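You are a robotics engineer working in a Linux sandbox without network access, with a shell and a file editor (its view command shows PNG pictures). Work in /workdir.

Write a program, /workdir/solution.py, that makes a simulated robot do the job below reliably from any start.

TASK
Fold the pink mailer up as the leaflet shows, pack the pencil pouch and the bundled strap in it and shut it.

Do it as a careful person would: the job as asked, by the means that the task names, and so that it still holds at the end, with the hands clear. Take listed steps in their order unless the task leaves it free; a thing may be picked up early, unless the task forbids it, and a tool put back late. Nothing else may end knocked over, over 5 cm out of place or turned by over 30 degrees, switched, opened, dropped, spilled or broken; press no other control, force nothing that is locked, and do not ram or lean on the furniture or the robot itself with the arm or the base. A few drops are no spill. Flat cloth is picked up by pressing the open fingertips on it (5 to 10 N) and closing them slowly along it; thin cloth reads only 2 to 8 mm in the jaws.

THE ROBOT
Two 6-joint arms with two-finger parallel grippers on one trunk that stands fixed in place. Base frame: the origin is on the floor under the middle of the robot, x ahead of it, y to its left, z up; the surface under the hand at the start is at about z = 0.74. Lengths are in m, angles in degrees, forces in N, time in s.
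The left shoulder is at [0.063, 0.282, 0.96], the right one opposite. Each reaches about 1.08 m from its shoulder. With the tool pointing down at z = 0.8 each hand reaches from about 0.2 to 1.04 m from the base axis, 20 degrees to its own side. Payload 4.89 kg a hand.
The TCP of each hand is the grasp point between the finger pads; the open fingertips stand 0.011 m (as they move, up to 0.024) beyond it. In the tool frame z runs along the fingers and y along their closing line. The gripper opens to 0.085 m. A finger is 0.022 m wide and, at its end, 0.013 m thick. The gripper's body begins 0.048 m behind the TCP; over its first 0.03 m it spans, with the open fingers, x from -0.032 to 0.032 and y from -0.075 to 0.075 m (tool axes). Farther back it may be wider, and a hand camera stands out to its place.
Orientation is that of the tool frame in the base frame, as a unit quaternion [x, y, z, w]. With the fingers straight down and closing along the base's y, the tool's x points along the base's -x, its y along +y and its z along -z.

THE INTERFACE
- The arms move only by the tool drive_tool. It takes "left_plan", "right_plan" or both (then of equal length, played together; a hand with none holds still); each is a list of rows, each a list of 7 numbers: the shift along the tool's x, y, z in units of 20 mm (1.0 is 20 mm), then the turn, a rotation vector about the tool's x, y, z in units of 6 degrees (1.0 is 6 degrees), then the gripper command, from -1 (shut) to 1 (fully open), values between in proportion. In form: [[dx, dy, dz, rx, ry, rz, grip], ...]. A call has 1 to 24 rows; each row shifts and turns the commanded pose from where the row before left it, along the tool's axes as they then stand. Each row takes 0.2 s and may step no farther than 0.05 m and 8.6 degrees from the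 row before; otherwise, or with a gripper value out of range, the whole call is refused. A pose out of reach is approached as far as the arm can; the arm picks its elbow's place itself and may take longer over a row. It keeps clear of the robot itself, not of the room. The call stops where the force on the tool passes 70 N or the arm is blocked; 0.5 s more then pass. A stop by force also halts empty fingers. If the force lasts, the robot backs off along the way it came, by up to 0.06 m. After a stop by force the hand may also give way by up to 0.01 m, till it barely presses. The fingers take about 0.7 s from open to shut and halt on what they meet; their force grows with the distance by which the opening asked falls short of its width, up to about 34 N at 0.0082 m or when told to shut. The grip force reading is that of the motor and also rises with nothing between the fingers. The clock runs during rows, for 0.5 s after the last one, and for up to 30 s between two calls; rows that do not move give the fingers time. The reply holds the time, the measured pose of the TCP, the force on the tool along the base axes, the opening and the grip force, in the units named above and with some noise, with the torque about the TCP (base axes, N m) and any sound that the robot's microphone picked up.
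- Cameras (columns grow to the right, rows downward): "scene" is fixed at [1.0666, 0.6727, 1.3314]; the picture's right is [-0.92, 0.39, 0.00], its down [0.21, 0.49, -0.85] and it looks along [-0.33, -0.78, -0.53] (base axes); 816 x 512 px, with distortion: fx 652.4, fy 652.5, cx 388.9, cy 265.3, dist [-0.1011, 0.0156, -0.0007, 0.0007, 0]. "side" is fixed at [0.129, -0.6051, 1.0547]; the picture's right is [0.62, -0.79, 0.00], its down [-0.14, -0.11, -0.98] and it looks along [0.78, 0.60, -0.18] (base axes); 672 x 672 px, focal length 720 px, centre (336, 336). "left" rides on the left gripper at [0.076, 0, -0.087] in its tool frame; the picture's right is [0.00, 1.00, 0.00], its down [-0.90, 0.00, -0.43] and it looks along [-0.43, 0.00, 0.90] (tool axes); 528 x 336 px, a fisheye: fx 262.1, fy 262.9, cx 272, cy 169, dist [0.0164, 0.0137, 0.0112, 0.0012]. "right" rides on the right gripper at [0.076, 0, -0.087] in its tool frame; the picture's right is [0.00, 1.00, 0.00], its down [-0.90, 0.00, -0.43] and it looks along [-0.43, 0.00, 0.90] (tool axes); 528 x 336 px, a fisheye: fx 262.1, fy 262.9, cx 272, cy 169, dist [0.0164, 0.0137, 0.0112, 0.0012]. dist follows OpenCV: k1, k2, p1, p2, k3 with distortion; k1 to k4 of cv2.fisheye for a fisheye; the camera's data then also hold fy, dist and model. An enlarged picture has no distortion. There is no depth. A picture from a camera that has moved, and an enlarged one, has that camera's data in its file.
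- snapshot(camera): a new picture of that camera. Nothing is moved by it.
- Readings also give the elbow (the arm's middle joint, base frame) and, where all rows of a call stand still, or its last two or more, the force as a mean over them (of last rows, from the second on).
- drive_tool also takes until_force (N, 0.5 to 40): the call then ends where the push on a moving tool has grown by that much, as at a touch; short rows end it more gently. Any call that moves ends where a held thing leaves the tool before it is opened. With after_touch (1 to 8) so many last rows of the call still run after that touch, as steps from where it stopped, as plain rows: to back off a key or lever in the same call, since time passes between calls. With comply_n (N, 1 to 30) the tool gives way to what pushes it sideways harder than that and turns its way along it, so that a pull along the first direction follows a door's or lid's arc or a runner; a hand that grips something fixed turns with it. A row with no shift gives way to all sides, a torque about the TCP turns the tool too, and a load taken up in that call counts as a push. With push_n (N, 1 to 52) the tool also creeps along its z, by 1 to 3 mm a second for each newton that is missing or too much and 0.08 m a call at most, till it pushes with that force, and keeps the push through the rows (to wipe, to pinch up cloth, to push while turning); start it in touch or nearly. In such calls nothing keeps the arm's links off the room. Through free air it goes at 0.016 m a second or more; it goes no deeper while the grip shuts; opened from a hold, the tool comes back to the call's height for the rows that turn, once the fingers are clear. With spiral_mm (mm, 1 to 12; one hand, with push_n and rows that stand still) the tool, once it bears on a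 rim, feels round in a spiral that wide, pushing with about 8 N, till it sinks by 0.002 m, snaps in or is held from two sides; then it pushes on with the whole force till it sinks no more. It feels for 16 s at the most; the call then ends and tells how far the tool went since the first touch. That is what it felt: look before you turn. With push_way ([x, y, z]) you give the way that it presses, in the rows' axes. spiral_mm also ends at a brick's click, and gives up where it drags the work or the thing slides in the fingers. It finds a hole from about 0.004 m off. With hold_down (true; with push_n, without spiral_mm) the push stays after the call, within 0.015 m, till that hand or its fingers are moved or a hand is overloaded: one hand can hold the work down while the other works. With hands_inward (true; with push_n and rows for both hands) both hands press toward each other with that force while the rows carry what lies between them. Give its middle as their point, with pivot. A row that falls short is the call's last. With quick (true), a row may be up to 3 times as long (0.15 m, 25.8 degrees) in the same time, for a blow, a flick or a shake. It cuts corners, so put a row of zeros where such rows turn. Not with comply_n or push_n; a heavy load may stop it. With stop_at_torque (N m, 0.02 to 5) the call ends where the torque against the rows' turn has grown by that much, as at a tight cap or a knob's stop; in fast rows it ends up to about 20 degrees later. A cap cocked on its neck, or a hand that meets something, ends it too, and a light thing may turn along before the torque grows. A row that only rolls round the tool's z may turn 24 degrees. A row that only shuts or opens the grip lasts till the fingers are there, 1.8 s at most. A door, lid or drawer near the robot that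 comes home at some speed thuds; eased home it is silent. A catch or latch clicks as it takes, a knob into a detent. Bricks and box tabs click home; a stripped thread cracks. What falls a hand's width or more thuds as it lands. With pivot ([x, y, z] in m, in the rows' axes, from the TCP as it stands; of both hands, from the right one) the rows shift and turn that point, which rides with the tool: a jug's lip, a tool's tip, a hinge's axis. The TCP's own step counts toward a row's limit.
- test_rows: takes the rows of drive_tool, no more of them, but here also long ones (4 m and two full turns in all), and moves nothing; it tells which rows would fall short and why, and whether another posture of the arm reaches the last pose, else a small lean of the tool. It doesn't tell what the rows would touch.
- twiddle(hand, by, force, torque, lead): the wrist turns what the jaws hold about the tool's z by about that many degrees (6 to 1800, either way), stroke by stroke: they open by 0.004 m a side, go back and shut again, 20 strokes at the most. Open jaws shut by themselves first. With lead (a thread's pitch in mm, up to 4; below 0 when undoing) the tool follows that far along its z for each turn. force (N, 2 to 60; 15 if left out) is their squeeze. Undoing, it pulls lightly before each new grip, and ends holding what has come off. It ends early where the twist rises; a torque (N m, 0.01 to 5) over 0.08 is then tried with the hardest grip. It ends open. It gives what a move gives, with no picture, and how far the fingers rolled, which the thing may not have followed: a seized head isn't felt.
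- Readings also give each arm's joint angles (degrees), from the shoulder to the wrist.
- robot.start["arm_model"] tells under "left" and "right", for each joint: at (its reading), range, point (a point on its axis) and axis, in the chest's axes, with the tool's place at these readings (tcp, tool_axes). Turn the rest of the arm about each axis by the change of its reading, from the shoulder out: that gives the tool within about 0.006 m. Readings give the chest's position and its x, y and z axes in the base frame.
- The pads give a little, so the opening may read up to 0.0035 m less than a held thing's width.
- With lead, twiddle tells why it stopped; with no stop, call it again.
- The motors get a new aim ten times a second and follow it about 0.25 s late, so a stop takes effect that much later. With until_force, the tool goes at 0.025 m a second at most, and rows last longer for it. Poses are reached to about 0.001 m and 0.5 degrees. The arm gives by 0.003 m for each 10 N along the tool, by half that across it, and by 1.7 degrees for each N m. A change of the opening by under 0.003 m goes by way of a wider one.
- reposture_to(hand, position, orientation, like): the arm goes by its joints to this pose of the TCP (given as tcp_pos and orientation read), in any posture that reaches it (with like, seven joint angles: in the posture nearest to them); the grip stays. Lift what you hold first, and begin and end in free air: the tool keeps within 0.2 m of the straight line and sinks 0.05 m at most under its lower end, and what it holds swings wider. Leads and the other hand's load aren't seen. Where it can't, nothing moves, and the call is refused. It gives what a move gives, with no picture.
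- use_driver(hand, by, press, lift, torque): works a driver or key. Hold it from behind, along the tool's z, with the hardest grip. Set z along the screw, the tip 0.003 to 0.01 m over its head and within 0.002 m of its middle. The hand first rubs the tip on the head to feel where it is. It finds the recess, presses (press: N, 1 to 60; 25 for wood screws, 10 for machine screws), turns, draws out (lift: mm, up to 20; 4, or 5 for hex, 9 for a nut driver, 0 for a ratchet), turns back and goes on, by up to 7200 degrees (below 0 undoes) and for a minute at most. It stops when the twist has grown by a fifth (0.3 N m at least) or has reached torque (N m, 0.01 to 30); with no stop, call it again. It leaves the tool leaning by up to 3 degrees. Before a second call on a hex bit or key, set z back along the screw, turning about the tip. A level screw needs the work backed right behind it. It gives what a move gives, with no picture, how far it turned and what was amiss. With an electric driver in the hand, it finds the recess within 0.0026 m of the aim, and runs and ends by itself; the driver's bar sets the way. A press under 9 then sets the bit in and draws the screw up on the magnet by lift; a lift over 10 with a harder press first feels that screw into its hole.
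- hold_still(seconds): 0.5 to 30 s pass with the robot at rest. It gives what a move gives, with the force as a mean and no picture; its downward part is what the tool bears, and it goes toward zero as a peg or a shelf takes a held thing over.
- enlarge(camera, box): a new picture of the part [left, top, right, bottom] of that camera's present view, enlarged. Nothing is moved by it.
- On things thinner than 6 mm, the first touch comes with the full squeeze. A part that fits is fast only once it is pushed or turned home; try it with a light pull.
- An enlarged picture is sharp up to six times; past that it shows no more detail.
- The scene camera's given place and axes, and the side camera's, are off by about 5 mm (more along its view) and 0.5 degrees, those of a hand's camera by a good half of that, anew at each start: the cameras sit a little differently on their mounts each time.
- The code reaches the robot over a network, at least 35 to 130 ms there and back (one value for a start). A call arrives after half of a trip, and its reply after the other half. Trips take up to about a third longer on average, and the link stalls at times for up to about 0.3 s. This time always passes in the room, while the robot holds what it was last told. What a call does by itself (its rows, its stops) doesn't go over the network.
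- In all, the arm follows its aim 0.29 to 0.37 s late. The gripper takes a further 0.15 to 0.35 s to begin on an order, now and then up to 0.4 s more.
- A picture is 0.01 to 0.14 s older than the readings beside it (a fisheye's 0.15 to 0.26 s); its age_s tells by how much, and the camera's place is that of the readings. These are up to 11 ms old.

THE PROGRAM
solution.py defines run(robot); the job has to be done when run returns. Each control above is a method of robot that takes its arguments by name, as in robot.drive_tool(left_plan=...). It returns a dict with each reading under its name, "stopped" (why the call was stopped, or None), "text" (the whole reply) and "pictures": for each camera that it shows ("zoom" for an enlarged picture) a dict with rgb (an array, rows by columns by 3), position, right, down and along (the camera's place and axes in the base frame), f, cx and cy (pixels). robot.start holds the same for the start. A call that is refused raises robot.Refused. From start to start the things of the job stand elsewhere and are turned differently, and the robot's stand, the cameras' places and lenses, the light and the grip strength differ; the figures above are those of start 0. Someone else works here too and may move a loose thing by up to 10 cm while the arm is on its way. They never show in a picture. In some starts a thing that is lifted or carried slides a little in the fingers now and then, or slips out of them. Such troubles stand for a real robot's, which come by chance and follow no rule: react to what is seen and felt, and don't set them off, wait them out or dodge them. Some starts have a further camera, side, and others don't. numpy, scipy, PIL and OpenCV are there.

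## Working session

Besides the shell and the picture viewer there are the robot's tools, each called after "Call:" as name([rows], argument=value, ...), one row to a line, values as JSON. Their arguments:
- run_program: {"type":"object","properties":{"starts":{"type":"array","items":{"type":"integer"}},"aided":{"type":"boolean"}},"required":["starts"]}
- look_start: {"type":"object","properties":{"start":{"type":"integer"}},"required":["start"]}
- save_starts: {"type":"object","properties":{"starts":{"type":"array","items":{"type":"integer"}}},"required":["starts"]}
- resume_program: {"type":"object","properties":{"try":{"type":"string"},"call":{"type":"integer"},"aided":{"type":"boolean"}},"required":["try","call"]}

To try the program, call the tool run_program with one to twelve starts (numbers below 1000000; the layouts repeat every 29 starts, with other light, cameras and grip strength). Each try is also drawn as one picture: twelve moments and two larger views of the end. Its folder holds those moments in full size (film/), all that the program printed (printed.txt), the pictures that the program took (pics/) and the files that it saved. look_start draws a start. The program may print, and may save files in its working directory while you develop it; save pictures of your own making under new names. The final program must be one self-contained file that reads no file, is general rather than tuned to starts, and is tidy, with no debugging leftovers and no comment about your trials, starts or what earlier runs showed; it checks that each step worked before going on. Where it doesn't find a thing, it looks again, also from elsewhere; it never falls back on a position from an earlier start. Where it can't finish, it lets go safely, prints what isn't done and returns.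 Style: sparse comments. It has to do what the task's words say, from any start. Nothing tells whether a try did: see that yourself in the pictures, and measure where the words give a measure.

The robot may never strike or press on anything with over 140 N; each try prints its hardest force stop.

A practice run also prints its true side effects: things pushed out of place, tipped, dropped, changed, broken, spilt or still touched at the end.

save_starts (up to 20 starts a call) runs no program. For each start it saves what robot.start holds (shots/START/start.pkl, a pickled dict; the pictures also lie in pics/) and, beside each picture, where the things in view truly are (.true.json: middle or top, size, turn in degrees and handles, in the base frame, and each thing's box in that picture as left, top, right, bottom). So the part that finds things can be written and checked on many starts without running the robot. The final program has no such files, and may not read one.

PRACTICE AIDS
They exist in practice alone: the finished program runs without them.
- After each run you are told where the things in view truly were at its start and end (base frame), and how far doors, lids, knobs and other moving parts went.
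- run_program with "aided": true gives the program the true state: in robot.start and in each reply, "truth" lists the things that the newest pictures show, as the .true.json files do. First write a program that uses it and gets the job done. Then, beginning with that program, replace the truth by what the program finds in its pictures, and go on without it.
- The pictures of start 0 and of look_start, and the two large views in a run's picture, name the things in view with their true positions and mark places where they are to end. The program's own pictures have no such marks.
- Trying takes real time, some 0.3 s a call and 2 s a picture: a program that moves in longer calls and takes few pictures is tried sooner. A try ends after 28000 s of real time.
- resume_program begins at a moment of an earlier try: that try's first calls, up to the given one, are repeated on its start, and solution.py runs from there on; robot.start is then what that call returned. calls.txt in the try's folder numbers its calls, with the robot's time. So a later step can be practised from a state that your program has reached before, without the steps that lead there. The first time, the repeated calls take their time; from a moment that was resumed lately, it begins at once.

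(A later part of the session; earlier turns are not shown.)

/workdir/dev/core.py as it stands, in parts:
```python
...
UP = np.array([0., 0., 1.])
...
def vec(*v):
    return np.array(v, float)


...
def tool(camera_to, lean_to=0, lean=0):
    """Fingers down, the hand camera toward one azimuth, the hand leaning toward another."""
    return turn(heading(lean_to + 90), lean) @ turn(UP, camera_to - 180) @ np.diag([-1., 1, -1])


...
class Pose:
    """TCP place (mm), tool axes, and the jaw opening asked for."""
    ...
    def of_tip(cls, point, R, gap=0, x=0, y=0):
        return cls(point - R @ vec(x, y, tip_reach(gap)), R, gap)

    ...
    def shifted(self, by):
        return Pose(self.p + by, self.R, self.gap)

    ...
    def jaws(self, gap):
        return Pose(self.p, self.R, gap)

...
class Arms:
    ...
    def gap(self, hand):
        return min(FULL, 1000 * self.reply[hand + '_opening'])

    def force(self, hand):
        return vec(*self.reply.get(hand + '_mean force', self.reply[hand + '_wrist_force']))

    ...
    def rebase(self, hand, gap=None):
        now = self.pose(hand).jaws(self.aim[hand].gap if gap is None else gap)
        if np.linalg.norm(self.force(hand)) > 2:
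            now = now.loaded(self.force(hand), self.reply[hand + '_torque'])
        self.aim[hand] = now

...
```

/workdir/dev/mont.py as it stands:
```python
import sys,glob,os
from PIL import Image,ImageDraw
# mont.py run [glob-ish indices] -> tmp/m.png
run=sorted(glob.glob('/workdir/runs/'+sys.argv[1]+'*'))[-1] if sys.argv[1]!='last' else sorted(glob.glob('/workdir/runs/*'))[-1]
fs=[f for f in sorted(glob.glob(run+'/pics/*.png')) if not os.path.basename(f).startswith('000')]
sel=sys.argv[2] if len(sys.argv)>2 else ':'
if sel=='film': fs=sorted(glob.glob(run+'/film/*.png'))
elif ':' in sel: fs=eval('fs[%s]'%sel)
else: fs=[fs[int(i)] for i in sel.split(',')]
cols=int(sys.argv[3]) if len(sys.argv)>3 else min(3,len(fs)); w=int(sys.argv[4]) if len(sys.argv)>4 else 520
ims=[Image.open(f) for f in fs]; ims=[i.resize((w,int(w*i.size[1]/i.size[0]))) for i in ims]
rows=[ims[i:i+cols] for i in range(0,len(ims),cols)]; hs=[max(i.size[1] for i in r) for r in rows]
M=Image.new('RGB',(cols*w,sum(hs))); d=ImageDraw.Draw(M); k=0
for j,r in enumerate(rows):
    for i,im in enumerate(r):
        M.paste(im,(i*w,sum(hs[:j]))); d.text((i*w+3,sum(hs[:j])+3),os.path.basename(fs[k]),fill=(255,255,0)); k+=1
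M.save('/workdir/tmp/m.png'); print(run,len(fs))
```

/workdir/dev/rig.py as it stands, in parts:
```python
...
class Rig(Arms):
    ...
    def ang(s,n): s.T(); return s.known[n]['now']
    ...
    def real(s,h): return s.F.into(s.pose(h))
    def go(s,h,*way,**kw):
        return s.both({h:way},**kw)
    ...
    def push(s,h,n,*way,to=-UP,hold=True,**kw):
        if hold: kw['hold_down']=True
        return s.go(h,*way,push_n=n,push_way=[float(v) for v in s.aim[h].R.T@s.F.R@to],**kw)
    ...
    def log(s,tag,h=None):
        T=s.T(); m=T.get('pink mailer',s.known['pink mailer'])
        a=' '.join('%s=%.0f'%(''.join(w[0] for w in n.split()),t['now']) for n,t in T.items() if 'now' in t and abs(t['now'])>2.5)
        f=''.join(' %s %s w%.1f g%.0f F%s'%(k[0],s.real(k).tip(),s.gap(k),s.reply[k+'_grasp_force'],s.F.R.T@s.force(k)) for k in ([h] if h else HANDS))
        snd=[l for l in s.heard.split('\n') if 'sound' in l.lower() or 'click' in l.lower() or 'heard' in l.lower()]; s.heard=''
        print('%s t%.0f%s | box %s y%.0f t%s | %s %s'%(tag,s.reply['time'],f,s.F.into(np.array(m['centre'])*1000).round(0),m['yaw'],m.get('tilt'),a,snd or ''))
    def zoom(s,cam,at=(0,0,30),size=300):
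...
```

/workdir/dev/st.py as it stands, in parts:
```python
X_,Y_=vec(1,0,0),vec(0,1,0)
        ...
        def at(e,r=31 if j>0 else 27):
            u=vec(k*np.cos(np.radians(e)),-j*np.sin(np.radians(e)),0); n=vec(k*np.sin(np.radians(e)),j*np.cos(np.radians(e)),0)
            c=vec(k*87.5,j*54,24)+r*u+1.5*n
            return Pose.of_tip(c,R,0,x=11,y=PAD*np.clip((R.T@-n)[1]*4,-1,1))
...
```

Call:
resume_program(try="043_start3", call=105, aided=true)

```text
start 3: the program ran to its end; ended at 243 s after 14 calls; force stops 0; side effects: order box left front ear is still touched; order box left back ear is still touched; picture: runs/044_start3/film.png
truly, at the start (base frame, m): pink mailer middle [0.749, 0.101, 0.741], turned -94.0 degrees; pencil pouch middle [0.968, 0.3, 0.749], turned -123.0 degrees; pink mailer inside top [0.753, 0.101, 0.743], turned -94.0 degrees; bundled strap middle [0.779, -0.179, 0.748], turned -32.0 degrees; pink mailer left front ear middle [0.674, 0.217, 0.741], turned to -0.0 degrees (shut 90.0, open 0.0); pivot pin middle [0.715, -0.27, 0.763], turned -90.0 degrees; pink mailer right inner wall middle [0.737, -0.084, 0.741], turned to 0.0 degrees (shut 90.0, open 0.0); pink mailer right front ear middle [0.66, -0.005, 0.741], turned to -0.0 degrees (shut 90.0, open 0.0); pink mailer right wall top middle [0.739, -0.052, 0.741], turned to 0.0 degrees (shut 90.0, open 0.0); pink mailer left inner wall middle [0.76, 0.286, 0.741], turned to 0.0 degrees (shut 90.0, open 0.0); ball grip middle [0.715, -0.355, 0.758], turned -90.0 degrees; pink mailer left wall top middle [0.758, 0.254, 0.741], turned to 0.0 degrees (shut 90.0, open 0.0); return spring middle [0.785, -0.27, 0.755], turned -90.0 degrees; pink mailer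 left outer wall middle [0.756, 0.221, 0.741], turned to -0.0 degrees (shut 90.0, open 0.0); pink mailer right outer wall middle [0.741, -0.019, 0.741], turned to -0.0 degrees (shut 90.0, open 0.0); pink mailer front wall middle [0.666, 0.106, 0.741], turned to 0.0 degrees (shut 90.0, open 0.0)
truly, at the end (base frame, m): pink mailer middle [0.667, 0.052, 0.742], turned -91.0 degrees; pencil pouch middle [0.968, 0.3, 0.749], turned -123.0 degrees; pink mailer inside top [0.671, 0.052, 0.744], turned -91.0 degrees; bundled strap middle [0.779, -0.179, 0.748], turned -32.0 degrees; pink mailer left front ear middle [0.636, 0.141, 0.771], turned to 88.0 degrees (shut 90.0, open 0.0); pink mailer left back ear middle [0.703, 0.14, 0.773], turned to 88.2 degrees (shut 90.0, open 0.0); pink mailer right inner wall middle [0.665, -0.048, 0.806], turned to 68.0 degrees (shut 90.0, open 0.0); pink mailer left outer wall middle [0.669, 0.173, 0.742], turned to 0.9 degrees (shut 90.0, open 0.0); pink mailer right lid wing middle [0.733, -0.05, 0.854], turned to 0.5 degrees (shut 90.0, open 0.0); pink mailer right wall top middle [0.664, -0.075, 0.792], turned to 39.6 degrees (shut 90.0, open 0.0); pink mailer left wall top middle [0.67, 0.206, 0.742], turned to 0.4 degrees (shut 90.0, open 0.0); pink mailer right back ear middle [0.7, -0.04, 0.774], turned to 80.0 degrees (shut 90.0, open 0.0); pink mailer right outer wall middle [0.664, -0.057, 0.766], turned to 50.8 degrees (shut 90.0, open 0.0); pink mailer right front ear middle [0.632, -0.037, 0.772], turned to 83.3 degrees (shut 90.0, open 0.0); pink mailer left inner wall middle [0.67, 0.238, 0.743], turned to 0.2 degrees (shut 90.0, open 0.0); pink mailer front wall middle [0.611, 0.054, 0.771], turned to 86.2 degrees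 (shut 90.0, open 0.0)
truly, parts that move: pink mailer left front ear turns from 90 (shut) to 0 (open) degrees: -0 at the start, -0 to 91.9 on the way, 88 at the end; pink mailer right inner wall turns from 90 (shut) to 0 (open) degrees: 0 at the start, -1.8 to 116.4 on the way, 68 at the end; pink mailer right front ear turns from 90 (shut) to 0 (open) degrees: -0 at the start, -0.7 to 142.7 on the way, 83.3 at the end; pink mailer right wall top turns from 90 (shut) to 0 (open) degrees: 0 at the start, -2.5 to 70.3 on the way, 39.6 at the end; pink mailer left inner wall turns from 90 (shut) to 0 (open) degrees: 0 at the start, 0 to 0.2 on the way, 0.2 at the end; pink mailer left wall top turns from 90 (shut) to 0 (open) degrees: 0 at the start, 0 to 0.4 on the way, 0.4 at the end; pink mailer left outer wall turns from 90 (shut) to 0 (open) degrees: -0 at the start, -0 to 3.5 on the way, 0.9 at the end; pink mailer right outer wall turns from 90 (shut) to 0 (open) degrees: -0 at the start, -8.5 to 90.4 on the way, 50.8 at the end
  (lost)
leant t231 r [87.1 27.1 28.5] w11.1 g2 F[ 0.3  0.  -0.9] | box [1. 4. 4.] y-89 t1 | riw=116 row=90 rwt=62 lfe=88 rbe=90 rfe=90 lbe=88 fw=86 
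Z24 t232 r [87.1 26.6 24.4] w10.4 g1 F[-1.6 -1.9  0.2] | box [-0.  4.  2.] y-90 t0 | riw=116 row=90 rwt=62 lfe=88 rbe=90 rfe=90 lbe=89 fw=86 
Z21 t233 r [86.9 26.5 20.9] w10.4 g1 F[-1.4 -0.2  1.7] | box [-0.  3.  1.] y-90 t0 | riw=115 row=90 rwt=64 lfe=88 rbe=90 rfe=90 lbe=89 bw=82 fw=86 
Z18 t234 r [88.1 27.8 18.4] w10.4 g2 F[-2.  -0.8  1.4] | box [1. 3. 1.] y-90 t0 | riw=115 row=90 rwt=65 lfe=88 rbe=90 lbe=89 rfe=90 bw=82 
Z15 t235 r [87.7 27.5 15.4] w10.4 g1 F[-1.1 -1.1  0.2] | box [1. 3. 2.] y-90 t0 | riw=115 row=90 rbe=90 lfe=88 rwt=65 lbe=88 rfe=90 bw=82 
Z12 t236 r [87.6 27.5 12.1] w10.4 g1 F[-0.8 -2.2  3. ] | box [-0.  2.  2.] y-91 t0 | row=90 riw=114 rbe=90 lfe=88 rwt=65 lbe=88 rfe=90 bw=82 
Z9 t237 r [87.1 27.  11.3] w10.4 g0 F[ 0.6 -1.7  7.6] | box [-0.  2.  1.] y-91 t0 | row=90 riw=110 rbe=90 lfe=88 rwt=69 lbe=88 rfe=90 bw=82 
Z6 t239 r [87.1 26.9 10.9] w10.4 g0 F[-2.  -1.9 12.7] | box [-0.  2.  1.] y-91 t0 | row=90 riw=109 rbe=90 lfe=88 rwt=70 lbe=88 rfe=90 bw=82 fw=86 
open t241 r [87.4 24.7 14.5] w50.3 g0 F[ 0.2 -0.5  1.5] | box [-0.  2.  2.] y-91 t0 | row=90 riw=97 rbe=90 lfe=89 rwt=61 lbe=89 rfe=90 bw=82 fw=86 
up t243 r [86.1 24.6 89.4] w50.3 g0 F[-0.8  0.6  0.3] | box [1. 2. 2.] y-91 t0 | lfe=88 lbe=88 riw=68 rwt=40 rbe=80 row=51 rfe=83 fw=86
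```

```bash
cd /workdir; python3 dev/mont.py last -2: 2 600
```

```text
/workdir/runs/044_start3 2
```

View /workdir/tmp/m.png

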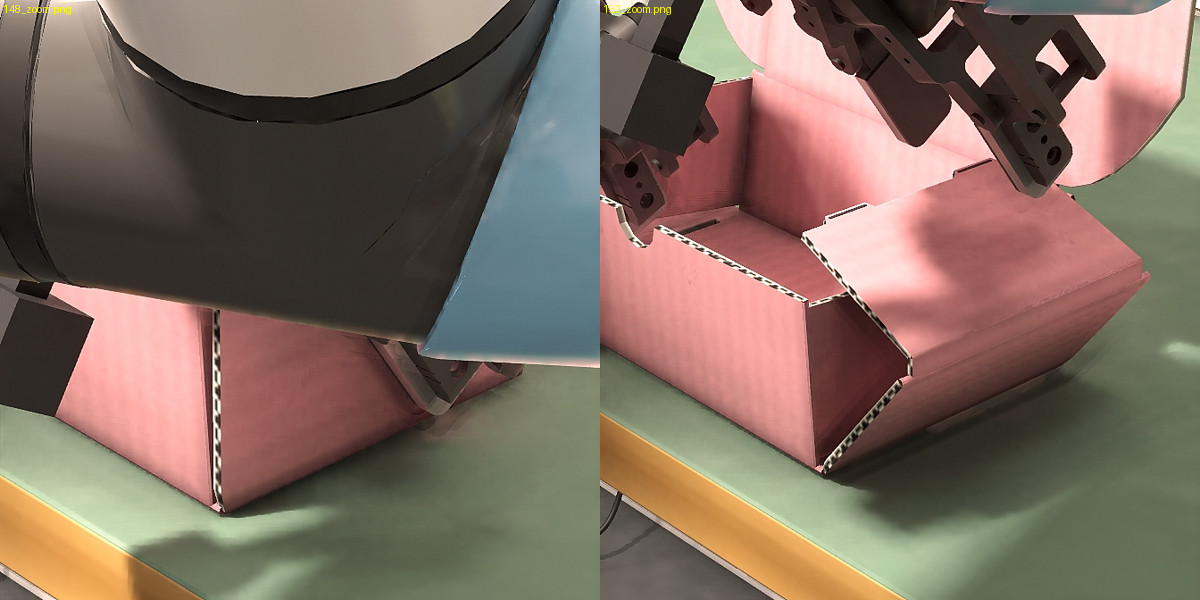

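```bash
cd /workdir; grep -E " (23[0-9]|22[4-9])\.[0-9] s" runs/044_start3/calls.txt | tr '\n' ';'
cat > dev/x3.py <<'E'

def run(robot):
    s=Rig(robot); B='right'; k=1
    def log(t):
        s.log(t,B); a=[s.ang('right '+n) for n in ('outer wall','wall top','inner wall')]; c=np.radians(np.cumsum(a))
        print('     ',a,'tab %.1f %.1f'%(90.7+np.cos(c)@[59.1,6.9,60],1.5+np.sin(c)@[59.1,6.9,60]),s.known['back wall']['now'])
    tip=lambda Y,Z,L,gap,X=87.3:Pose.of_tip(vec(k*X,Y,Z),tool(270,270,L),gap)
    s.go(B,tip(-5,19,0,15,85),tip(10,24,20,15,85),tip(30,28,42,15,85),tip(30,22,42,15,85),loose=True); log('leant')
    s.go(B,tip(30,8,42,15,85),until_force=4,step=3); log('touch')
    s.push(B,12,*[s.at(B)]*5); log('push')
    s.rebase(B)
    for w in (11.4,7.8,4):
        s.push(B,12,*[s.at(B).jaws(w).shifted(X_*(87.4-s.real(B).tip()[0]-max(0,w-9.5)/2))]*5); log('w%d'%w); s.rebase(B)
    s.push(B,28,*[s.at(B)]*6); log('push28')
    s.rebase(B); s.go(B,s.real(B).jaws(4).shifted(UP*1),loose=True); s.go(B,s.at(B).jaws(50),loose=True); log('open'); s.go(B,s.at(B).shifted(UP*80),loose=True); log('up')
E
cat dev/core.py dev/rig.py dev/st.py dev/x3.py > solution.py
```

```text
105 225.6 s drive_tool;106 229.5 s drive_tool;107 230.7 s drive_tool;108 231.8 s drive_tool;109 232.9 s drive_tool;110 234.1 s drive_tool;111 235.2 s drive_tool;112 236.3 s drive_tool;113 237.4 s drive_tool;114 238.6 s drive_tool;115 238.7 s snapshot;116 238.8 s enlarge;
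```

Call:
resume_program(try="043_start3", call=105, aided=true)

```text
start 3: the program ran to its end; ended at 244 s after 10 calls; force stops 0; side effects: order box left front ear is still touched; order box left back ear is still touched; picture: runs/045_start3/film.png
truly, at the start (base frame, m): pink mailer middle [0.749, 0.101, 0.741], turned -94.0 degrees; pencil pouch middle [0.968, 0.3, 0.749], turned -123.0 degrees; pink mailer inside top [0.753, 0.101, 0.743], turned -94.0 degrees; bundled strap middle [0.779, -0.179, 0.748], turned -32.0 degrees; pink mailer left front ear middle [0.674, 0.217, 0.741], turned to -0.0 degrees (shut 90.0, open 0.0); pivot pin middle [0.715, -0.27, 0.763], turned -90.0 degrees; pink mailer right inner wall middle [0.737, -0.084, 0.741], turned to 0.0 degrees (shut 90.0, open 0.0); pink mailer right front ear middle [0.66, -0.005, 0.741], turned to -0.0 degrees (shut 90.0, open 0.0); pink mailer right wall top middle [0.739, -0.052, 0.741], turned to 0.0 degrees (shut 90.0, open 0.0); pink mailer left inner wall middle [0.76, 0.286, 0.741], turned to 0.0 degrees (shut 90.0, open 0.0); ball grip middle [0.715, -0.355, 0.758], turned -90.0 degrees; pink mailer left wall top middle [0.758, 0.254, 0.741], turned to 0.0 degrees (shut 90.0, open 0.0); return spring middle [0.785, -0.27, 0.755], turned -90.0 degrees; pink mailer left outer wall middle [0.756, 0.221, 0.741], turned to -0.0 degrees (shut 90.0, open 0.0); pink mailer right outer wall middle [0.741, -0.019, 0.741], turned to -0.0 degrees (shut 90.0, open 0.0); pink mailer front wall middle [0.666, 0.106, 0.741], turned to 0.0 degrees (shut 90.0, open 0.0)
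truly, at the end (base frame, m): pink mailer middle [0.667, 0.053, 0.742], turned -91.0 degrees; pencil pouch middle [0.968, 0.3, 0.749], turned -123.0 degrees; pink mailer inside top [0.671, 0.053, 0.743], turned -91.0 degrees; bundled strap middle [0.779, -0.179, 0.748], turned -32.0 degrees; pink mailer left front ear middle [0.636, 0.141, 0.771], turned to 88.2 degrees (shut 90.0, open 0.0); pink mailer left back ear middle [0.703, 0.14, 0.773], turned to 88.4 degrees (shut 90.0, open 0.0); pink mailer right inner wall middle [0.665, -0.049, 0.806], turned to 64.7 degrees (shut 90.0, open 0.0); pink mailer left outer wall middle [0.669, 0.173, 0.742], turned to 0.8 degrees (shut 90.0, open 0.0); pink mailer right lid wing middle [0.734, -0.05, 0.853], turned to 0.5 degrees (shut 90.0, open 0.0); pink mailer right wall top middle [0.665, -0.076, 0.791], turned to 39.9 degrees (shut 90.0, open 0.0); pink mailer left wall top middle [0.669, 0.206, 0.742], turned to 0.4 degrees (shut 90.0, open 0.0); pink mailer right back ear middle [0.7, -0.039, 0.773], turned to 80.1 degrees (shut 90.0, open 0.0); pink mailer right outer wall middle [0.665, -0.057, 0.765], turned to 50.7 degrees (shut 90.0, open 0.0); pink mailer right front ear middle [0.633, -0.037, 0.771], turned to 83.4 degrees (shut 90.0, open 0.0); pink mailer front wall middle [0.611, 0.054, 0.771], turned to 86.2 degrees (shut 90.0, open 0.0); pink mailer left inner wall middle [0.67, 0.238, 0.743], turned to 0.2 degrees (shut 90.0, open 0.0)
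truly, parts that move: pink mailer left front ear turns from 90 (shut) to 0 (open) degrees: -0 at the start, -0 to 89.7 on the way, 88.2 at the end; pink mailer right inner wall turns from 90 (shut) to 0 (open) degrees: 0 at the start, 0 to 110.1 on the way, 64.7 at the end; pink mailer right front ear turns from 90 (shut) to 0 (open) degrees: -0 at the start, -0 to 89.5 on the way, 83.4 at the end; pink mailer right wall top turns from 90 (shut) to 0 (open) degrees: 0 at the start, 0 to 70.6 on the way, 39.9 at the end; pink mailer left inner wall turns from 90 (shut) to 0 (open) degrees: 0 at the start, 0 to 0.2 on the way, 0.2 at the end; pink mailer left wall top turns from 90 (shut) to 0 (open) degrees: 0 at the start, 0 to 0.4 on the way, 0.4 at the end; pink mailer left outer wall turns from 90 (shut) to 0 (open) degrees: -0 at the start, -0 to 1.2 on the way, 0.8 at the end; pink mailer right outer wall turns from 90 (shut) to 0 (open) degrees: -0 at the start, -0 to 90 on the way, 50.7 at the end
leant t228 r [84.8 29.4 22.6] w15.0 g1 F[ 0.2 -0.5 -0.2] | box [-1.  5.  2.] y-89 t0 | riw=110 row=90 rwt=65 lfe=89 rbe=90 rfe=90 lbe=90 fw=86 bw=82 
      [89.7, 65.4, 109.5] tab 79.1 3.8 82.1
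touch t229 r [85.4 29.3 18.5] w14.7 g1 F[-0.3 -1.2  1.1] | box [-0.  4.  2.] y-89 t0 | riw=106 row=90 rwt=69 lfe=89 rbe=89 rfe=90 lbe=90 bw=82 fw=86 
      [89.6, 69.3, 106.3] tab 79.7 3.3 82.1
push t231 r [85.2 29.2 17.4] w15.3 g0 F[ 0.8 -3.  10.6] | box [-1.  4.  1.] y-89 t0 | riw=105 row=90 lfe=89 rwt=70 rbe=90 rfe=90 lbe=90 bw=82 fw=86 
      [89.7, 69.9, 105.4] tab 79.3 3.2 82.1
w11 t233 r [85.6 29.2 17.2] w12.8 g4 F[-1.9 -0.4 12.1] | box [-0.  4.  1.] y-89 t0 | riw=107 row=90 lfe=89 rwt=70 rbe=90 rfe=90 lbe=90 bw=82 fw=86 
      [89.7, 69.7, 107.4] tab 81.2 3.1 82.1
w7 t235 r [86.6 29.1 17.3] w10.6 g6 F[-3.4 -1.6 12. ] | box [-0.  4.  2.] y-90 t0 | riw=110 row=90 lfe=89 rwt=70 rbe=90 rfe=90 lbe=89 fw=86 bw=82 
      [89.9, 69.9, 110.1] tab 84.2 3.0 82.1
w4 t237 r [86.9 29.1 17.3] w10.2 g24 F[-3.7 -1.1 11.9] | box [-0.  4.  2.] y-90 t0 | riw=110 row=90 lfe=88 rwt=70 rbe=90 rfe=90 lbe=89 fw=86 bw=82 
      [89.9, 70.1, 110.0] tab 84.3 3.0 82.1
push28 t238 r [86.9 28.9 17.3] w10.2 g24 F[-1.7 -1.8 25.3] | box [-0.  4.  2.] y-90 t0 | riw=110 row=90 lfe=88 rwt=70 rbe=90 rfe=90 lbe=89 bw=82 fw=86 
      [90.0, 70.2, 109.9] tab 84.3 2.9 82.1
open t242 r [86.9 26.2 20.5] w50.3 g0 F[ 0.1 -0.6  2.6] | box [-0.  4.  1.] y-90 t0 | row=90 riw=92 rwt=65 lfe=89 rbe=90 rfe=90 lbe=89 fw=86 bw=82 
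      [90.0, 64.9, 92.2] tab 61.1 8.3 82.1
up t244 r [89.1 25.6 92.5] w50.3 g0 F[-0.1  0.8 -0.3] | box [-0.  2.  2.] y-91 t0 | lfe=88 lbe=88 riw=65 rwt=40 rbe=80 row=51 rfe=83 fw=86 
      [50.7, 39.9, 64.7] tab 73.6 79.2 82.1
```

```bash
cd /workdir; cat > dev/x3.py <<'E'

def run(robot):
    s=Rig(robot); B='right'; k=1
    tip=lambda Y,Z,L,gap,X=87.3:Pose.of_tip(vec(k*X,Y,Z),tool(270,270,L),gap)
    s.go(B,tip(-5,19,0,15,85),tip(-5,30,0,15,85),loose=True); s.log('a',B)
    s.zoom('left',(83,25,5),70); s.zoom('scene',(83,-25,5),90);s.zoom('right',(83,-28,5),70)
    s.go(B,tip(-5,30,0,0),loose=True); s.log('a',B)
    s.zoom('left',(83,25,5),70); s.zoom('scene',(83,-25,5),90);s.zoom('right',(83,-28,5),70)
E
cat dev/core.py dev/rig.py dev/st.py dev/x3.py > solution.py
```

```text
(no output)
```

Call:
resume_program(try="043_start3", call=105, aided=true)

```text
start 3: the program ran to its end; ended at 231 s after 11 calls; force stops 0; side effects: order box left front ear is still touched; order box left back ear is still touched; order box right side is still touched; order box right inner is still touched; picture: runs/046_start3/film.png
truly, at the start (base frame, m): pink mailer middle [0.749, 0.101, 0.741], turned -94.0 degrees; pencil pouch middle [0.968, 0.3, 0.749], turned -123.0 degrees; pink mailer inside top [0.753, 0.101, 0.743], turned -94.0 degrees; bundled strap middle [0.779, -0.179, 0.748], turned -32.0 degrees; pink mailer left front ear middle [0.674, 0.217, 0.741], turned to -0.0 degrees (shut 90.0, open 0.0); pivot pin middle [0.715, -0.27, 0.763], turned -90.0 degrees; pink mailer right inner wall middle [0.737, -0.084, 0.741], turned to 0.0 degrees (shut 90.0, open 0.0); pink mailer right front ear middle [0.66, -0.005, 0.741],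 turned to -0.0 degrees (shut 90.0, open 0.0); pink mailer right wall top middle [0.739, -0.052, 0.741], turned to 0.0 degrees (shut 90.0, open 0.0); pink mailer left inner wall middle [0.76, 0.286, 0.741], turned to 0.0 degrees (shut 90.0, open 0.0); ball grip middle [0.715, -0.355, 0.758], turned -90.0 degrees; pink mailer left wall top middle [0.758, 0.254, 0.741], turned to 0.0 degrees (shut 90.0, open 0.0); return spring middle [0.785, -0.27, 0.755], turned -90.0 degrees; pink mailer left outer wall middle [0.756, 0.221, 0.741], turned to -0.0 degrees (shut 90.0, open 0.0); pink mailer right outer wall middle [0.741, -0.019, 0.741], turned to -0.0 degrees (shut 90.0, open 0.0); pink mailer front wall middle [0.666, 0.106, 0.741], turned to 0.0 degrees (shut 90.0, open 0.0)
truly, at the end (base frame, m): pink mailer middle [0.665, 0.052, 0.744], turned -92.0 degrees; pencil pouch middle [0.968, 0.3, 0.749], turned -123.0 degrees; pink mailer inside top [0.669, 0.052, 0.745], turned -92.0 degrees; bundled strap middle [0.779, -0.179, 0.748], turned -32.0 degrees; pink mailer right wall top middle [0.662, -0.034, 0.807], turned to 64.0 degrees (shut 90.0, open 0.0); pink mailer right inner wall middle [0.662, -0.032, 0.779], turned to 115.7 degrees (shut 90.0, open 0.0); pink mailer right outer wall middle [0.662, -0.038, 0.776], turned to 90.2 degrees (shut 90.0, open 0.0); pink mailer left front ear middle [0.635, 0.142, 0.771], turned to 88.2 degrees (shut 90.0, open 0.0); pink mailer right front ear middle [0.63, -0.034, 0.776], turned to 89.7 degrees (shut 90.0, open 0.0); pink mailer left back ear middle [0.702, 0.14, 0.773], turned to 88.3 degrees (shut 90.0, open 0.0); pink mailer right back ear middle [0.696, -0.036, 0.777], turned to 89.7 degrees (shut 90.0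, open 0.0); pink mailer left outer wall middle [0.668, 0.172, 0.742], turned to 1.4 degrees (shut 90.0, open 0.0); pink mailer left wall top middle [0.669, 0.205, 0.742], turned to 0.4 degrees (shut 90.0, open 0.0); pink mailer right lid wing middle [0.73, -0.048, 0.858], turned to 0.5 degrees (shut 90.0, open 0.0); pink mailer front wall middle [0.609, 0.054, 0.773], turned to 86.2 degrees (shut 90.0, open 0.0); pink mailer left inner wall middle [0.67, 0.237, 0.742], turned to 0.2 degrees (shut 90.0, open 0.0)
truly, parts that move: pink mailer left front ear turns from 90 (shut) to 0 (open) degrees: -0 at the start, -0 to 89.7 on the way, 88.2 at the end; pink mailer right inner wall turns from 90 (shut) to 0 (open) degrees: 0 at the start, 0 to 115.7 on the way, 115.7 at the end; pink mailer right front ear turns from 90 (shut) to 0 (open) degrees: -0 at the start, -0 to 89.7 on the way, 89.7 at the end; pink mailer right wall top turns from 90 (shut) to 0 (open) degrees: 0 at the start, 0 to 68.2 on the way, 64 at the end; pink mailer left inner wall turns from 90 (shut) to 0 (open) degrees: 0 at the start, 0 to 0.2 on the way, 0.2 at the end; pink mailer left wall top turns from 90 (shut) to 0 (open) degrees: 0 at the start, 0 to 0.4 on the way, 0.4 at the end; pink mailer left outer wall turns from 90 (shut) to 0 (open) degrees: -0 at the start, -0 to 1.5 on the way, 1.4 at the end; pink mailer right outer wall turns from 90 (shut) to 0 (open) degrees: -0 at the start, -0 to 90.2 on the way, 90.2 at the end
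a t227 r [85.2 -4.8 29.9] w15.6 g2 F[-0.5  0.3 -0.9] | box [1. 0. 4.] y-92 t1 | rwt=63 riw=108 row=89 lfe=88 rfe=89 lbe=89 rbe=89 fw=86 
a t230 r [88.2 -5.2 30.1] w9.3 g24 F[-1.2  0.1 -0.2] | box [1. 0. 4.] y-92 t1 | rwt=64 riw=116 row=90 lfe=88 rfe=90 lbe=88 rbe=90 fw=86
```

```bash
cd /workdir; python3 - <<'E'
from PIL import Image
import glob
fs=sorted(glob.glob('runs/046*/pics/*zoom.png'))
M=Image.new('RGB',(1680,1120))
for i,f in enumerate(fs): M.paste(Image.open(f).resize((560,356)),(560*(i%3),356*(i//3)))
M.paste(Image.open('runs/044_start3/pics/152_zoom.png').crop((90,190,370,290)).resize((1120,400),Image.LANCZOS),(0,715))
M.save('tmp/m.png')
E
```

```text
(no output)
```

View /workdir/tmp/m.png

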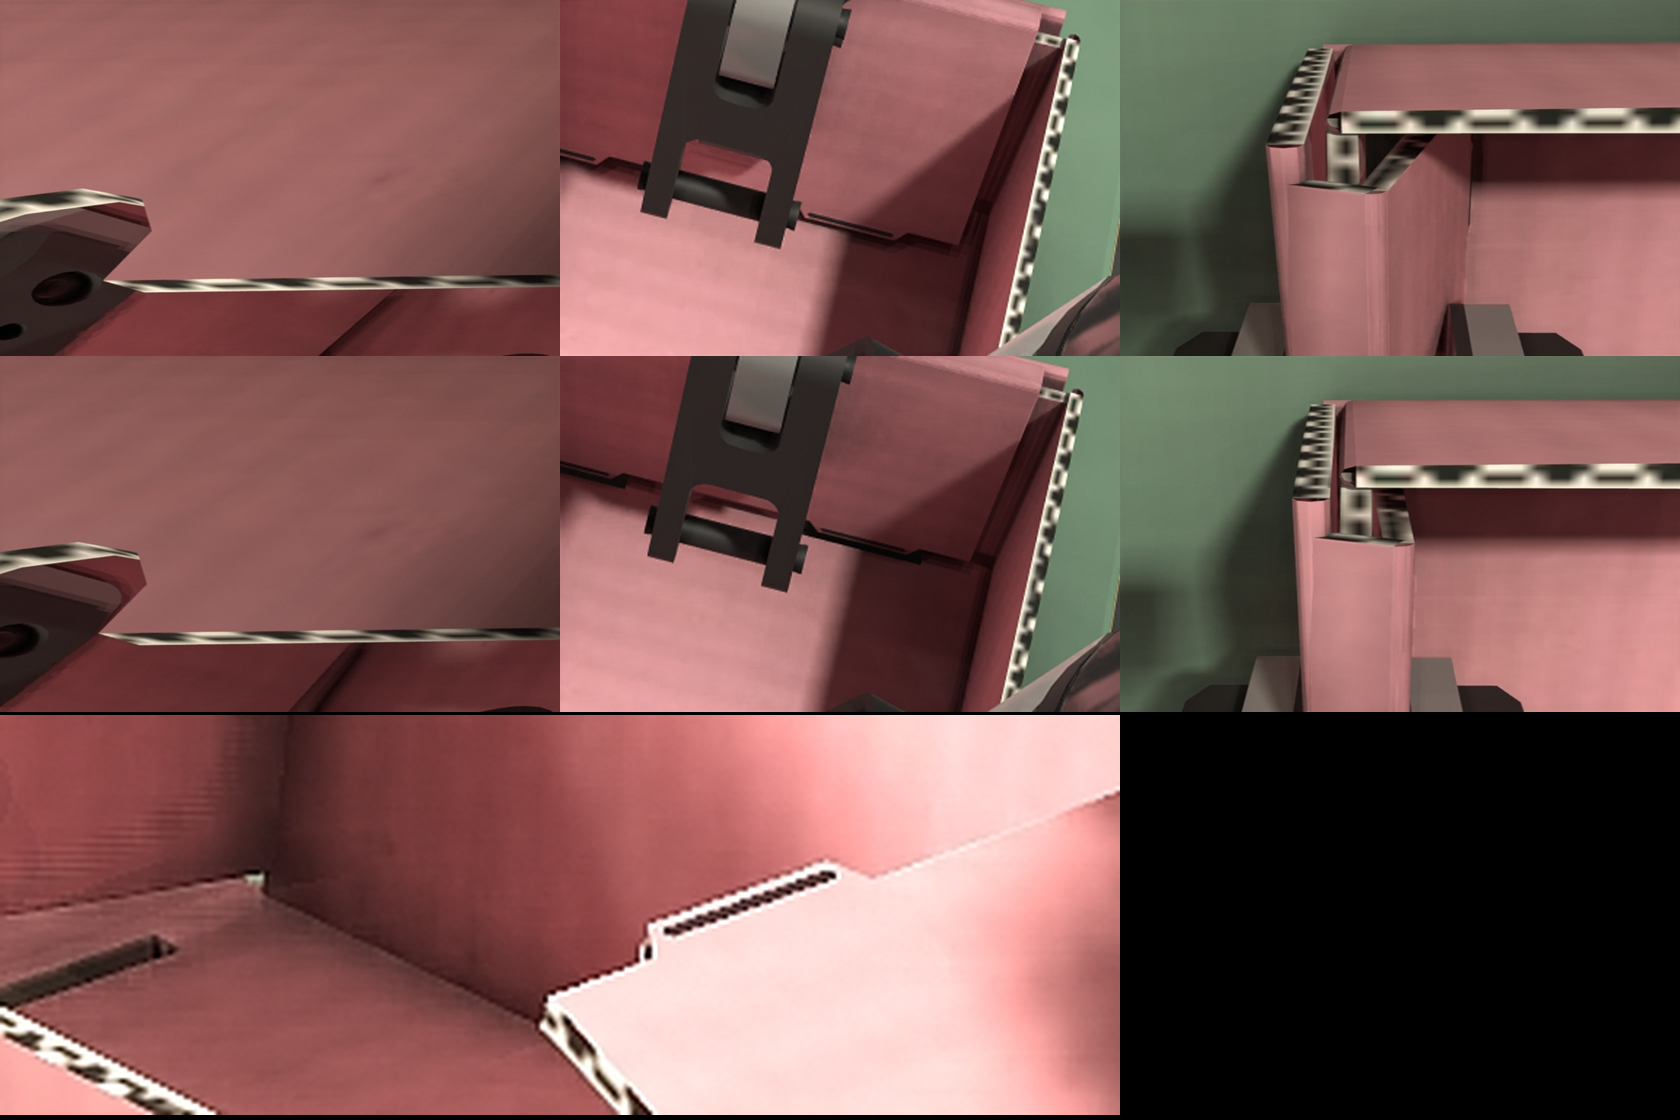

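```bash
cd /workdir; python3 - <<'E'
import json,glob,numpy as np,collections
D=collections.defaultdict(list)
for st in range(20):
    T={}
    for f in glob.glob(f'shots/{st}/pics/*.true.json'):
        d=json.load(open(f))
        for t in (d if isinstance(d,list) else d.get('things',[])): T[t['name'].replace('pink mailer ','')]=t
    if not all(k in T for k in('left inner wall','right inner wall','pink mailer')): continue
    l,r=[np.array(T[k+' inner wall']['centre'])*1000 for k in('left','right')]
    X=(r-l)/np.linalg.norm(r-l); Y=np.cross([0,0,1],X); o=(l+r)/2
    for n,t in T.items():
        if 'now' in t or n=='pink mailer':
            for key in('centre','pivot','handles'):
                if key in t:
                    p=np.array(t[key]).reshape(-1,3)[0]*1000-o
                    D[n.replace('left ','').replace('right ',''),key].append((abs(p@X),p@Y))
print(T['pink mailer'],T.get('inside'))
for k,v in sorted(D.items()): print(k,np.mean(v,0).round(2),len(v))
E
```

```text
{'name': 'pink mailer', 'centre': [0.693, -0.033, 0.741], 'size': [0.181, 0.108, 0.003], 'yaw': -78.0, 'tilt': 0, 'foot_top_z': [0.74, 0.743], 'box': [96, 164, 190, 230]} {'name': 'pink mailer inside', 'top': [0.697, -0.032, 0.743], 'size': [0.137, 0.081], 'yaw': -78.0}
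('back ear', 'centre') [111.27  82.07] 14
('back ear', 'handles') [129.44  78.32] 14
('back ear', 'pivot') [87.43 84.23] 14
('back wall', 'centre') [ 0.28 83.8 ] 2
('back wall', 'pivot') [ 0.33 54.13] 2
('front ear', 'centre') [111.03 -82.14] 24
('front ear', 'handles') [129.47 -78.29] 24
('front ear', 'pivot') [ 87.51 -84.22] 24
('front wall', 'centre') [  0.17 -83.28] 12
('front wall', 'pivot') [  0.28 -54.02] 12
('inner wall', 'centre') [185.68   0.  ] 26
('inner wall', 'handles') [ 2.0685e+02 -5.0000e-02] 26
('inner wall', 'pivot') [1.5664e+02 1.2000e-01] 26
('lid wing', 'centre') [101.26 166.08] 2
('lid wing', 'handles') [121.69 176.96] 2
('lid wing', 'pivot') [ 79.9  163.91] 2
('outer wall', 'centre') [120.51  -0.17] 22
('outer wall', 'pivot') [9.077e+01 3.000e-02] 22
('pink mailer', 'centre') [ 0.28 -0.06] 13
('wall top', 'centre') [ 1.533e+02 -8.000e-02] 26
('wall top', 'pivot') [ 1.4979e+02 -4.0000e-02] 26
```

```bash
cd /workdir; cat > dev/x3.py <<'E'

def run(robot):
    s=Rig(robot); B='right'; k=1
    def log(t):
        a=[s.ang('right '+n) for n in ('outer wall','wall top','inner wall')]; c=np.radians(np.cumsum(a))
        print(t,s.real(B).tip(),'w%.1f g%.0f'%(s.gap(B),s.reply['right_grasp_force']),s.force(B),a,'tab %.1f %.1f'%(90.7+np.cos(c)@[59.1,6.9,60],1.5+np.sin(c)@[59.1,6.9,60]),s.reply['text'][s.reply['text'].lower().find('sound'):][:60] if 'sound' in s.reply['text'].lower() else '')
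    tip=lambda Y,Z,L,gap,X=87.3:Pose.of_tip(vec(k*X,Y,Z),tool(270,270,L),gap)
    s.go(B,tip(-5,19,0,14,85.5),tip(10,24,20,14,85.5),tip(28,28,42,14,85.5),tip(28,20,42,14,85.5),loose=True); log('leant')
    s.push(B,22,*[s.at(B)]*7); log('push')
    s.rebase(B)
    for w in (12.5,11.8,11.1,10.4,9.7,9,8,7,14,11):
        s.push(B,22,*[s.at(B).jaws(w)]*5); log('w%.1f'%w); s.rebase(B)
    s.push(B,45,*[s.at(B)]*6); log('push45'); s.zoom('scene',(83,-25,5),90)
    s.rebase(B); s.go(B,s.real(B).jaws(11).shifted(UP*1),loose=True); s.go(B,s.at(B).jaws(50),loose=True); log('open'); s.go(B,s.at(B).shifted(UP*80),loose=True); log('up')
E
cat dev/core.py dev/rig.py dev/st.py dev/x3.py > solution.py
```

```text
(no output)
```

Call:
resume_program(try="043_start3", call=105, aided=true)

```text
start 3: the program ran to its end; ended at 256 s after 18 calls; force stops 0; side effects: order box left front ear is still touched; order box left back ear is still touched; picture: runs/047_start3/film.png
truly, at the start (base frame, m): pink mailer middle [0.749, 0.101, 0.741], turned -94.0 degrees; pencil pouch middle [0.968, 0.3, 0.749], turned -123.0 degrees; pink mailer inside top [0.753, 0.101, 0.743], turned -94.0 degrees; bundled strap middle [0.779, -0.179, 0.748], turned -32.0 degrees; pink mailer left front ear middle [0.674, 0.217, 0.741], turned to -0.0 degrees (shut 90.0, open 0.0); pivot pin middle [0.715, -0.27, 0.763], turned -90.0 degrees; pink mailer right inner wall middle [0.737, -0.084, 0.741], turned to 0.0 degrees (shut 90.0, open 0.0); pink mailer right front ear middle [0.66, -0.005, 0.741], turned to -0.0 degrees (shut 90.0, open 0.0); pink mailer right wall top middle [0.739, -0.052, 0.741], turned to 0.0 degrees (shut 90.0, open 0.0); pink mailer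 left inner wall middle [0.76, 0.286, 0.741], turned to 0.0 degrees (shut 90.0, open 0.0); ball grip middle [0.715, -0.355, 0.758], turned -90.0 degrees; pink mailer left wall top middle [0.758, 0.254, 0.741], turned to 0.0 degrees (shut 90.0, open 0.0); return spring middle [0.785, -0.27, 0.755], turned -90.0 degrees; pink mailer left outer wall middle [0.756, 0.221, 0.741], turned to -0.0 degrees (shut 90.0, open 0.0); pink mailer right outer wall middle [0.741, -0.019, 0.741], turned to -0.0 degrees (shut 90.0, open 0.0); pink mailer front wall middle [0.666, 0.106, 0.741], turned to 0.0 degrees (shut 90.0, open 0.0)
truly, at the end (base frame, m): pink mailer middle [0.666, 0.053, 0.742], turned -91.0 degrees; pencil pouch middle [0.968, 0.3, 0.749], turned -123.0 degrees; pink mailer inside top [0.67, 0.053, 0.743], turned -91.0 degrees; bundled strap middle [0.779, -0.179, 0.748], turned -32.0 degrees; pink mailer left front ear middle [0.636, 0.142, 0.771], turned to 88.8 degrees (shut 90.0, open 0.0); pink mailer left back ear middle [0.702, 0.14, 0.773], turned to 89.1 degrees (shut 90.0, open 0.0); pink mailer right inner wall middle [0.665, -0.048, 0.807], turned to 64.1 degrees (shut 90.0, open 0.0); pink mailer left outer wall middle [0.668, 0.174, 0.742], turned to 0.8 degrees (shut 90.0, open 0.0); pink mailer right lid wing middle [0.733, -0.049, 0.853], turned to 0.5 degrees (shut 90.0, open 0.0); pink mailer right wall top middle [0.664, -0.075, 0.792], turned to 39.6 degrees (shut 90.0, open 0.0); pink mailer left wall top middle [0.669, 0.206, 0.742], turned to 0.4 degrees (shut 90.0, open 0.0); pink mailer right back ear middle [0.7, -0.039, 0.773], turned to 80.4 degrees (shut 90.0, open 0.0); pink mailer right front ear middle [0.633, -0.036, 0.772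], turned to 83.6 degrees (shut 90.0, open 0.0); pink mailer right outer wall middle [0.665, -0.056, 0.765], turned to 51.0 degrees (shut 90.0, open 0.0); pink mailer front wall middle [0.611, 0.054, 0.771], turned to 86.5 degrees (shut 90.0, open 0.0); pink mailer left inner wall middle [0.669, 0.239, 0.743], turned to 0.2 degrees (shut 90.0, open 0.0)
truly, parts that move: pink mailer left front ear turns from 90 (shut) to 0 (open) degrees: -0 at the start, -0 to 89.8 on the way, 88.8 at the end; pink mailer right inner wall turns from 90 (shut) to 0 (open) degrees: 0 at the start, 0 to 110.8 on the way, 64.1 at the end; pink mailer right front ear turns from 90 (shut) to 0 (open) degrees: -0 at the start, -0 to 90 on the way, 83.6 at the end; pink mailer right wall top turns from 90 (shut) to 0 (open) degrees: 0 at the start, 0 to 70.1 on the way, 39.6 at the end; pink mailer left inner wall turns from 90 (shut) to 0 (open) degrees: 0 at the start, 0 to 0.2 on the way, 0.2 at the end; pink mailer left wall top turns from 90 (shut) to 0 (open) degrees: 0 at the start, 0 to 0.4 on the way, 0.4 at the end; pink mailer left outer wall turns from 90 (shut) to 0 (open) degrees: -0 at the start, -0 to 1.2 on the way, 0.8 at the end; pink mailer right outer wall turns from 90 (shut) to 0 (open) degrees: -0 at the start, -0 to 90.4 on the way, 51 at the end
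leant [85.3 26.9 20.9] w14.1 g0 [-1.   1.1  0.3] [89.8, 65.1, 110.8] tab 80.2 3.7 
push [85.1 27.  16.9] w14.5 g1 [-1.4  0.5 17.1] [89.9, 69.6, 106.1] tab 79.7 3.2 
w12.5 [84.7 27.  16.8] w14.0 g5 [-0.9  0.6 21.6] [90.1, 69.2, 106.5] tab 79.7 3.2 
w11.8 [84.7 26.9 16.7] w14.0 g5 [-1.3  0.5 22.2] [90.1, 69.2, 106.6] tab 79.9 3.2 
w11.1 [84.5 26.9 16.7] w13.4 g6 [-1.   0.6 21.9] [90.4, 68.8, 107.1] tab 80.0 3.2 
w10.4 [84.6 26.9 16.7] w13.1 g7 [-1.   0.9 21.9] [90.3, 68.9, 107.2] tab 80.2 3.2 
w9.7 [84.6 26.8 16.7] w13.1 g11 [-1.2  0.2 22.3] [90.4, 68.8, 107.5] tab 80.4 3.1 
w9.0 [84.7 26.8 16.6] w12.9 g11 [-1.4  0.2 22.4] [90.4, 68.8, 107.6] tab 80.5 3.1 
w8.0 [85.4 26.9 16.6] w12.6 g12 [-0.5 -0.2 22.1] [89.8, 69.7, 107.9] tab 81.7 3.1 
w7.0 [85.2 26.8 16.6] w11.9 g13 [-0.6 -1.7 21.9] [90.2, 69.2, 108.5] tab 81.8 3.1 
w14.0 [85.6 26.9 16.8] w14.0 g0 [-0.3  0.1 22.3] [89.8, 70.1, 108.1] tab 82.3 3.0 
w11.0 [85.4 26.9 16.8] w11.7 g2 [-2.1 -2.1 22.5] [89.9, 69.6, 108.6] tab 82.4 3.0 
push45 [85.5 26.2 15.5] w12.0 g2 [-1.4 -2.2 40.3] [89.8, 69.9, 108.2] tab 82.2 3.0 
open [85.6 21.5 17.7] w50.4 g0 [-0.8 -1.   1.3] [90.1, 63.8, 93.7] tab 61.5 8.2 
up [85.9 20.1 88.7] w50.4 g0 [0.1 0.5 0.4] [51.0, 39.6, 64.1] tab 73.6 80.0
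```

```bash
cd /workdir; python3 dev/mont.py last -1: 1 800
```

```text
/workdir/runs/047_start3 1
```

View /workdir/tmp/m.png

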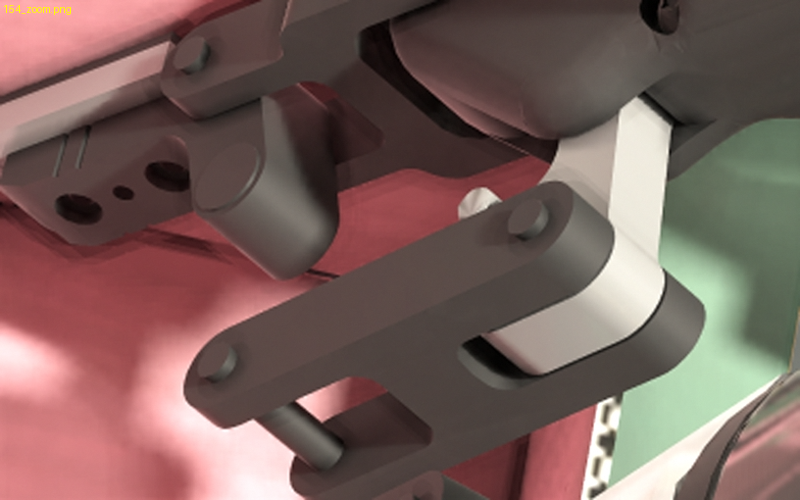

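```bash
cd /workdir; cat > dev/x3.py <<'E'

def run(robot):
    s=Rig(robot); B='right'; k=1
    def log(t):
        a=[s.ang('right '+n) for n in ('outer wall','wall top','inner wall')]; c=np.radians(np.cumsum(a))
        print(t,s.real(B).tip(),'w%.1f g%.0f'%(s.gap(B),s.reply['right_grasp_force']),s.force(B),a,'tab %.1f %.1f'%(90.7+np.cos(c)@[59.1,6.9,60],1.5+np.sin(c)@[59.1,6.9,60]),s.reply['text'][-100:] if 'click' in s.reply['text'].lower() else '')
        return a[1]
    tip=lambda Y,Z,L,gap,X=87:Pose.of_tip(vec(k*X,Y,Z),tool(270,270,L),gap)
    s.go(B,tip(-5,19,0,14,85.5),tip(10,24,20,14,85.5),tip(28,28,42,14,85.5),tip(28,22,42,14,85.5),loose=True); log('leant')
    for w in (11.5,11,10.6,10.2,9.8,9.3,8.5):
        s.go(B,tip(28,20,42,w),tip(28,20,42,w),tip(28,20,42,w),loose=True); log('w%.1f'%w)
        s.go(B,tip(28,8,42,w),step=6,loose=True)
        if log('  press')>76: break
        s.go(B,tip(28,20,42,w),loose=True)
    s.go(B,tip(28,20,42,w),loose=True); log('eased'); s.go(B,s.at(B).jaws(50),loose=True); log('open'); s.go(B,s.at(B).shifted(UP*80),loose=True); log('up')
    s.zoom('right',(-83,25,3),50)
E
cat dev/core.py dev/rig.py dev/st.py dev/x3.py > solution.py
```

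```text
(no output)
```

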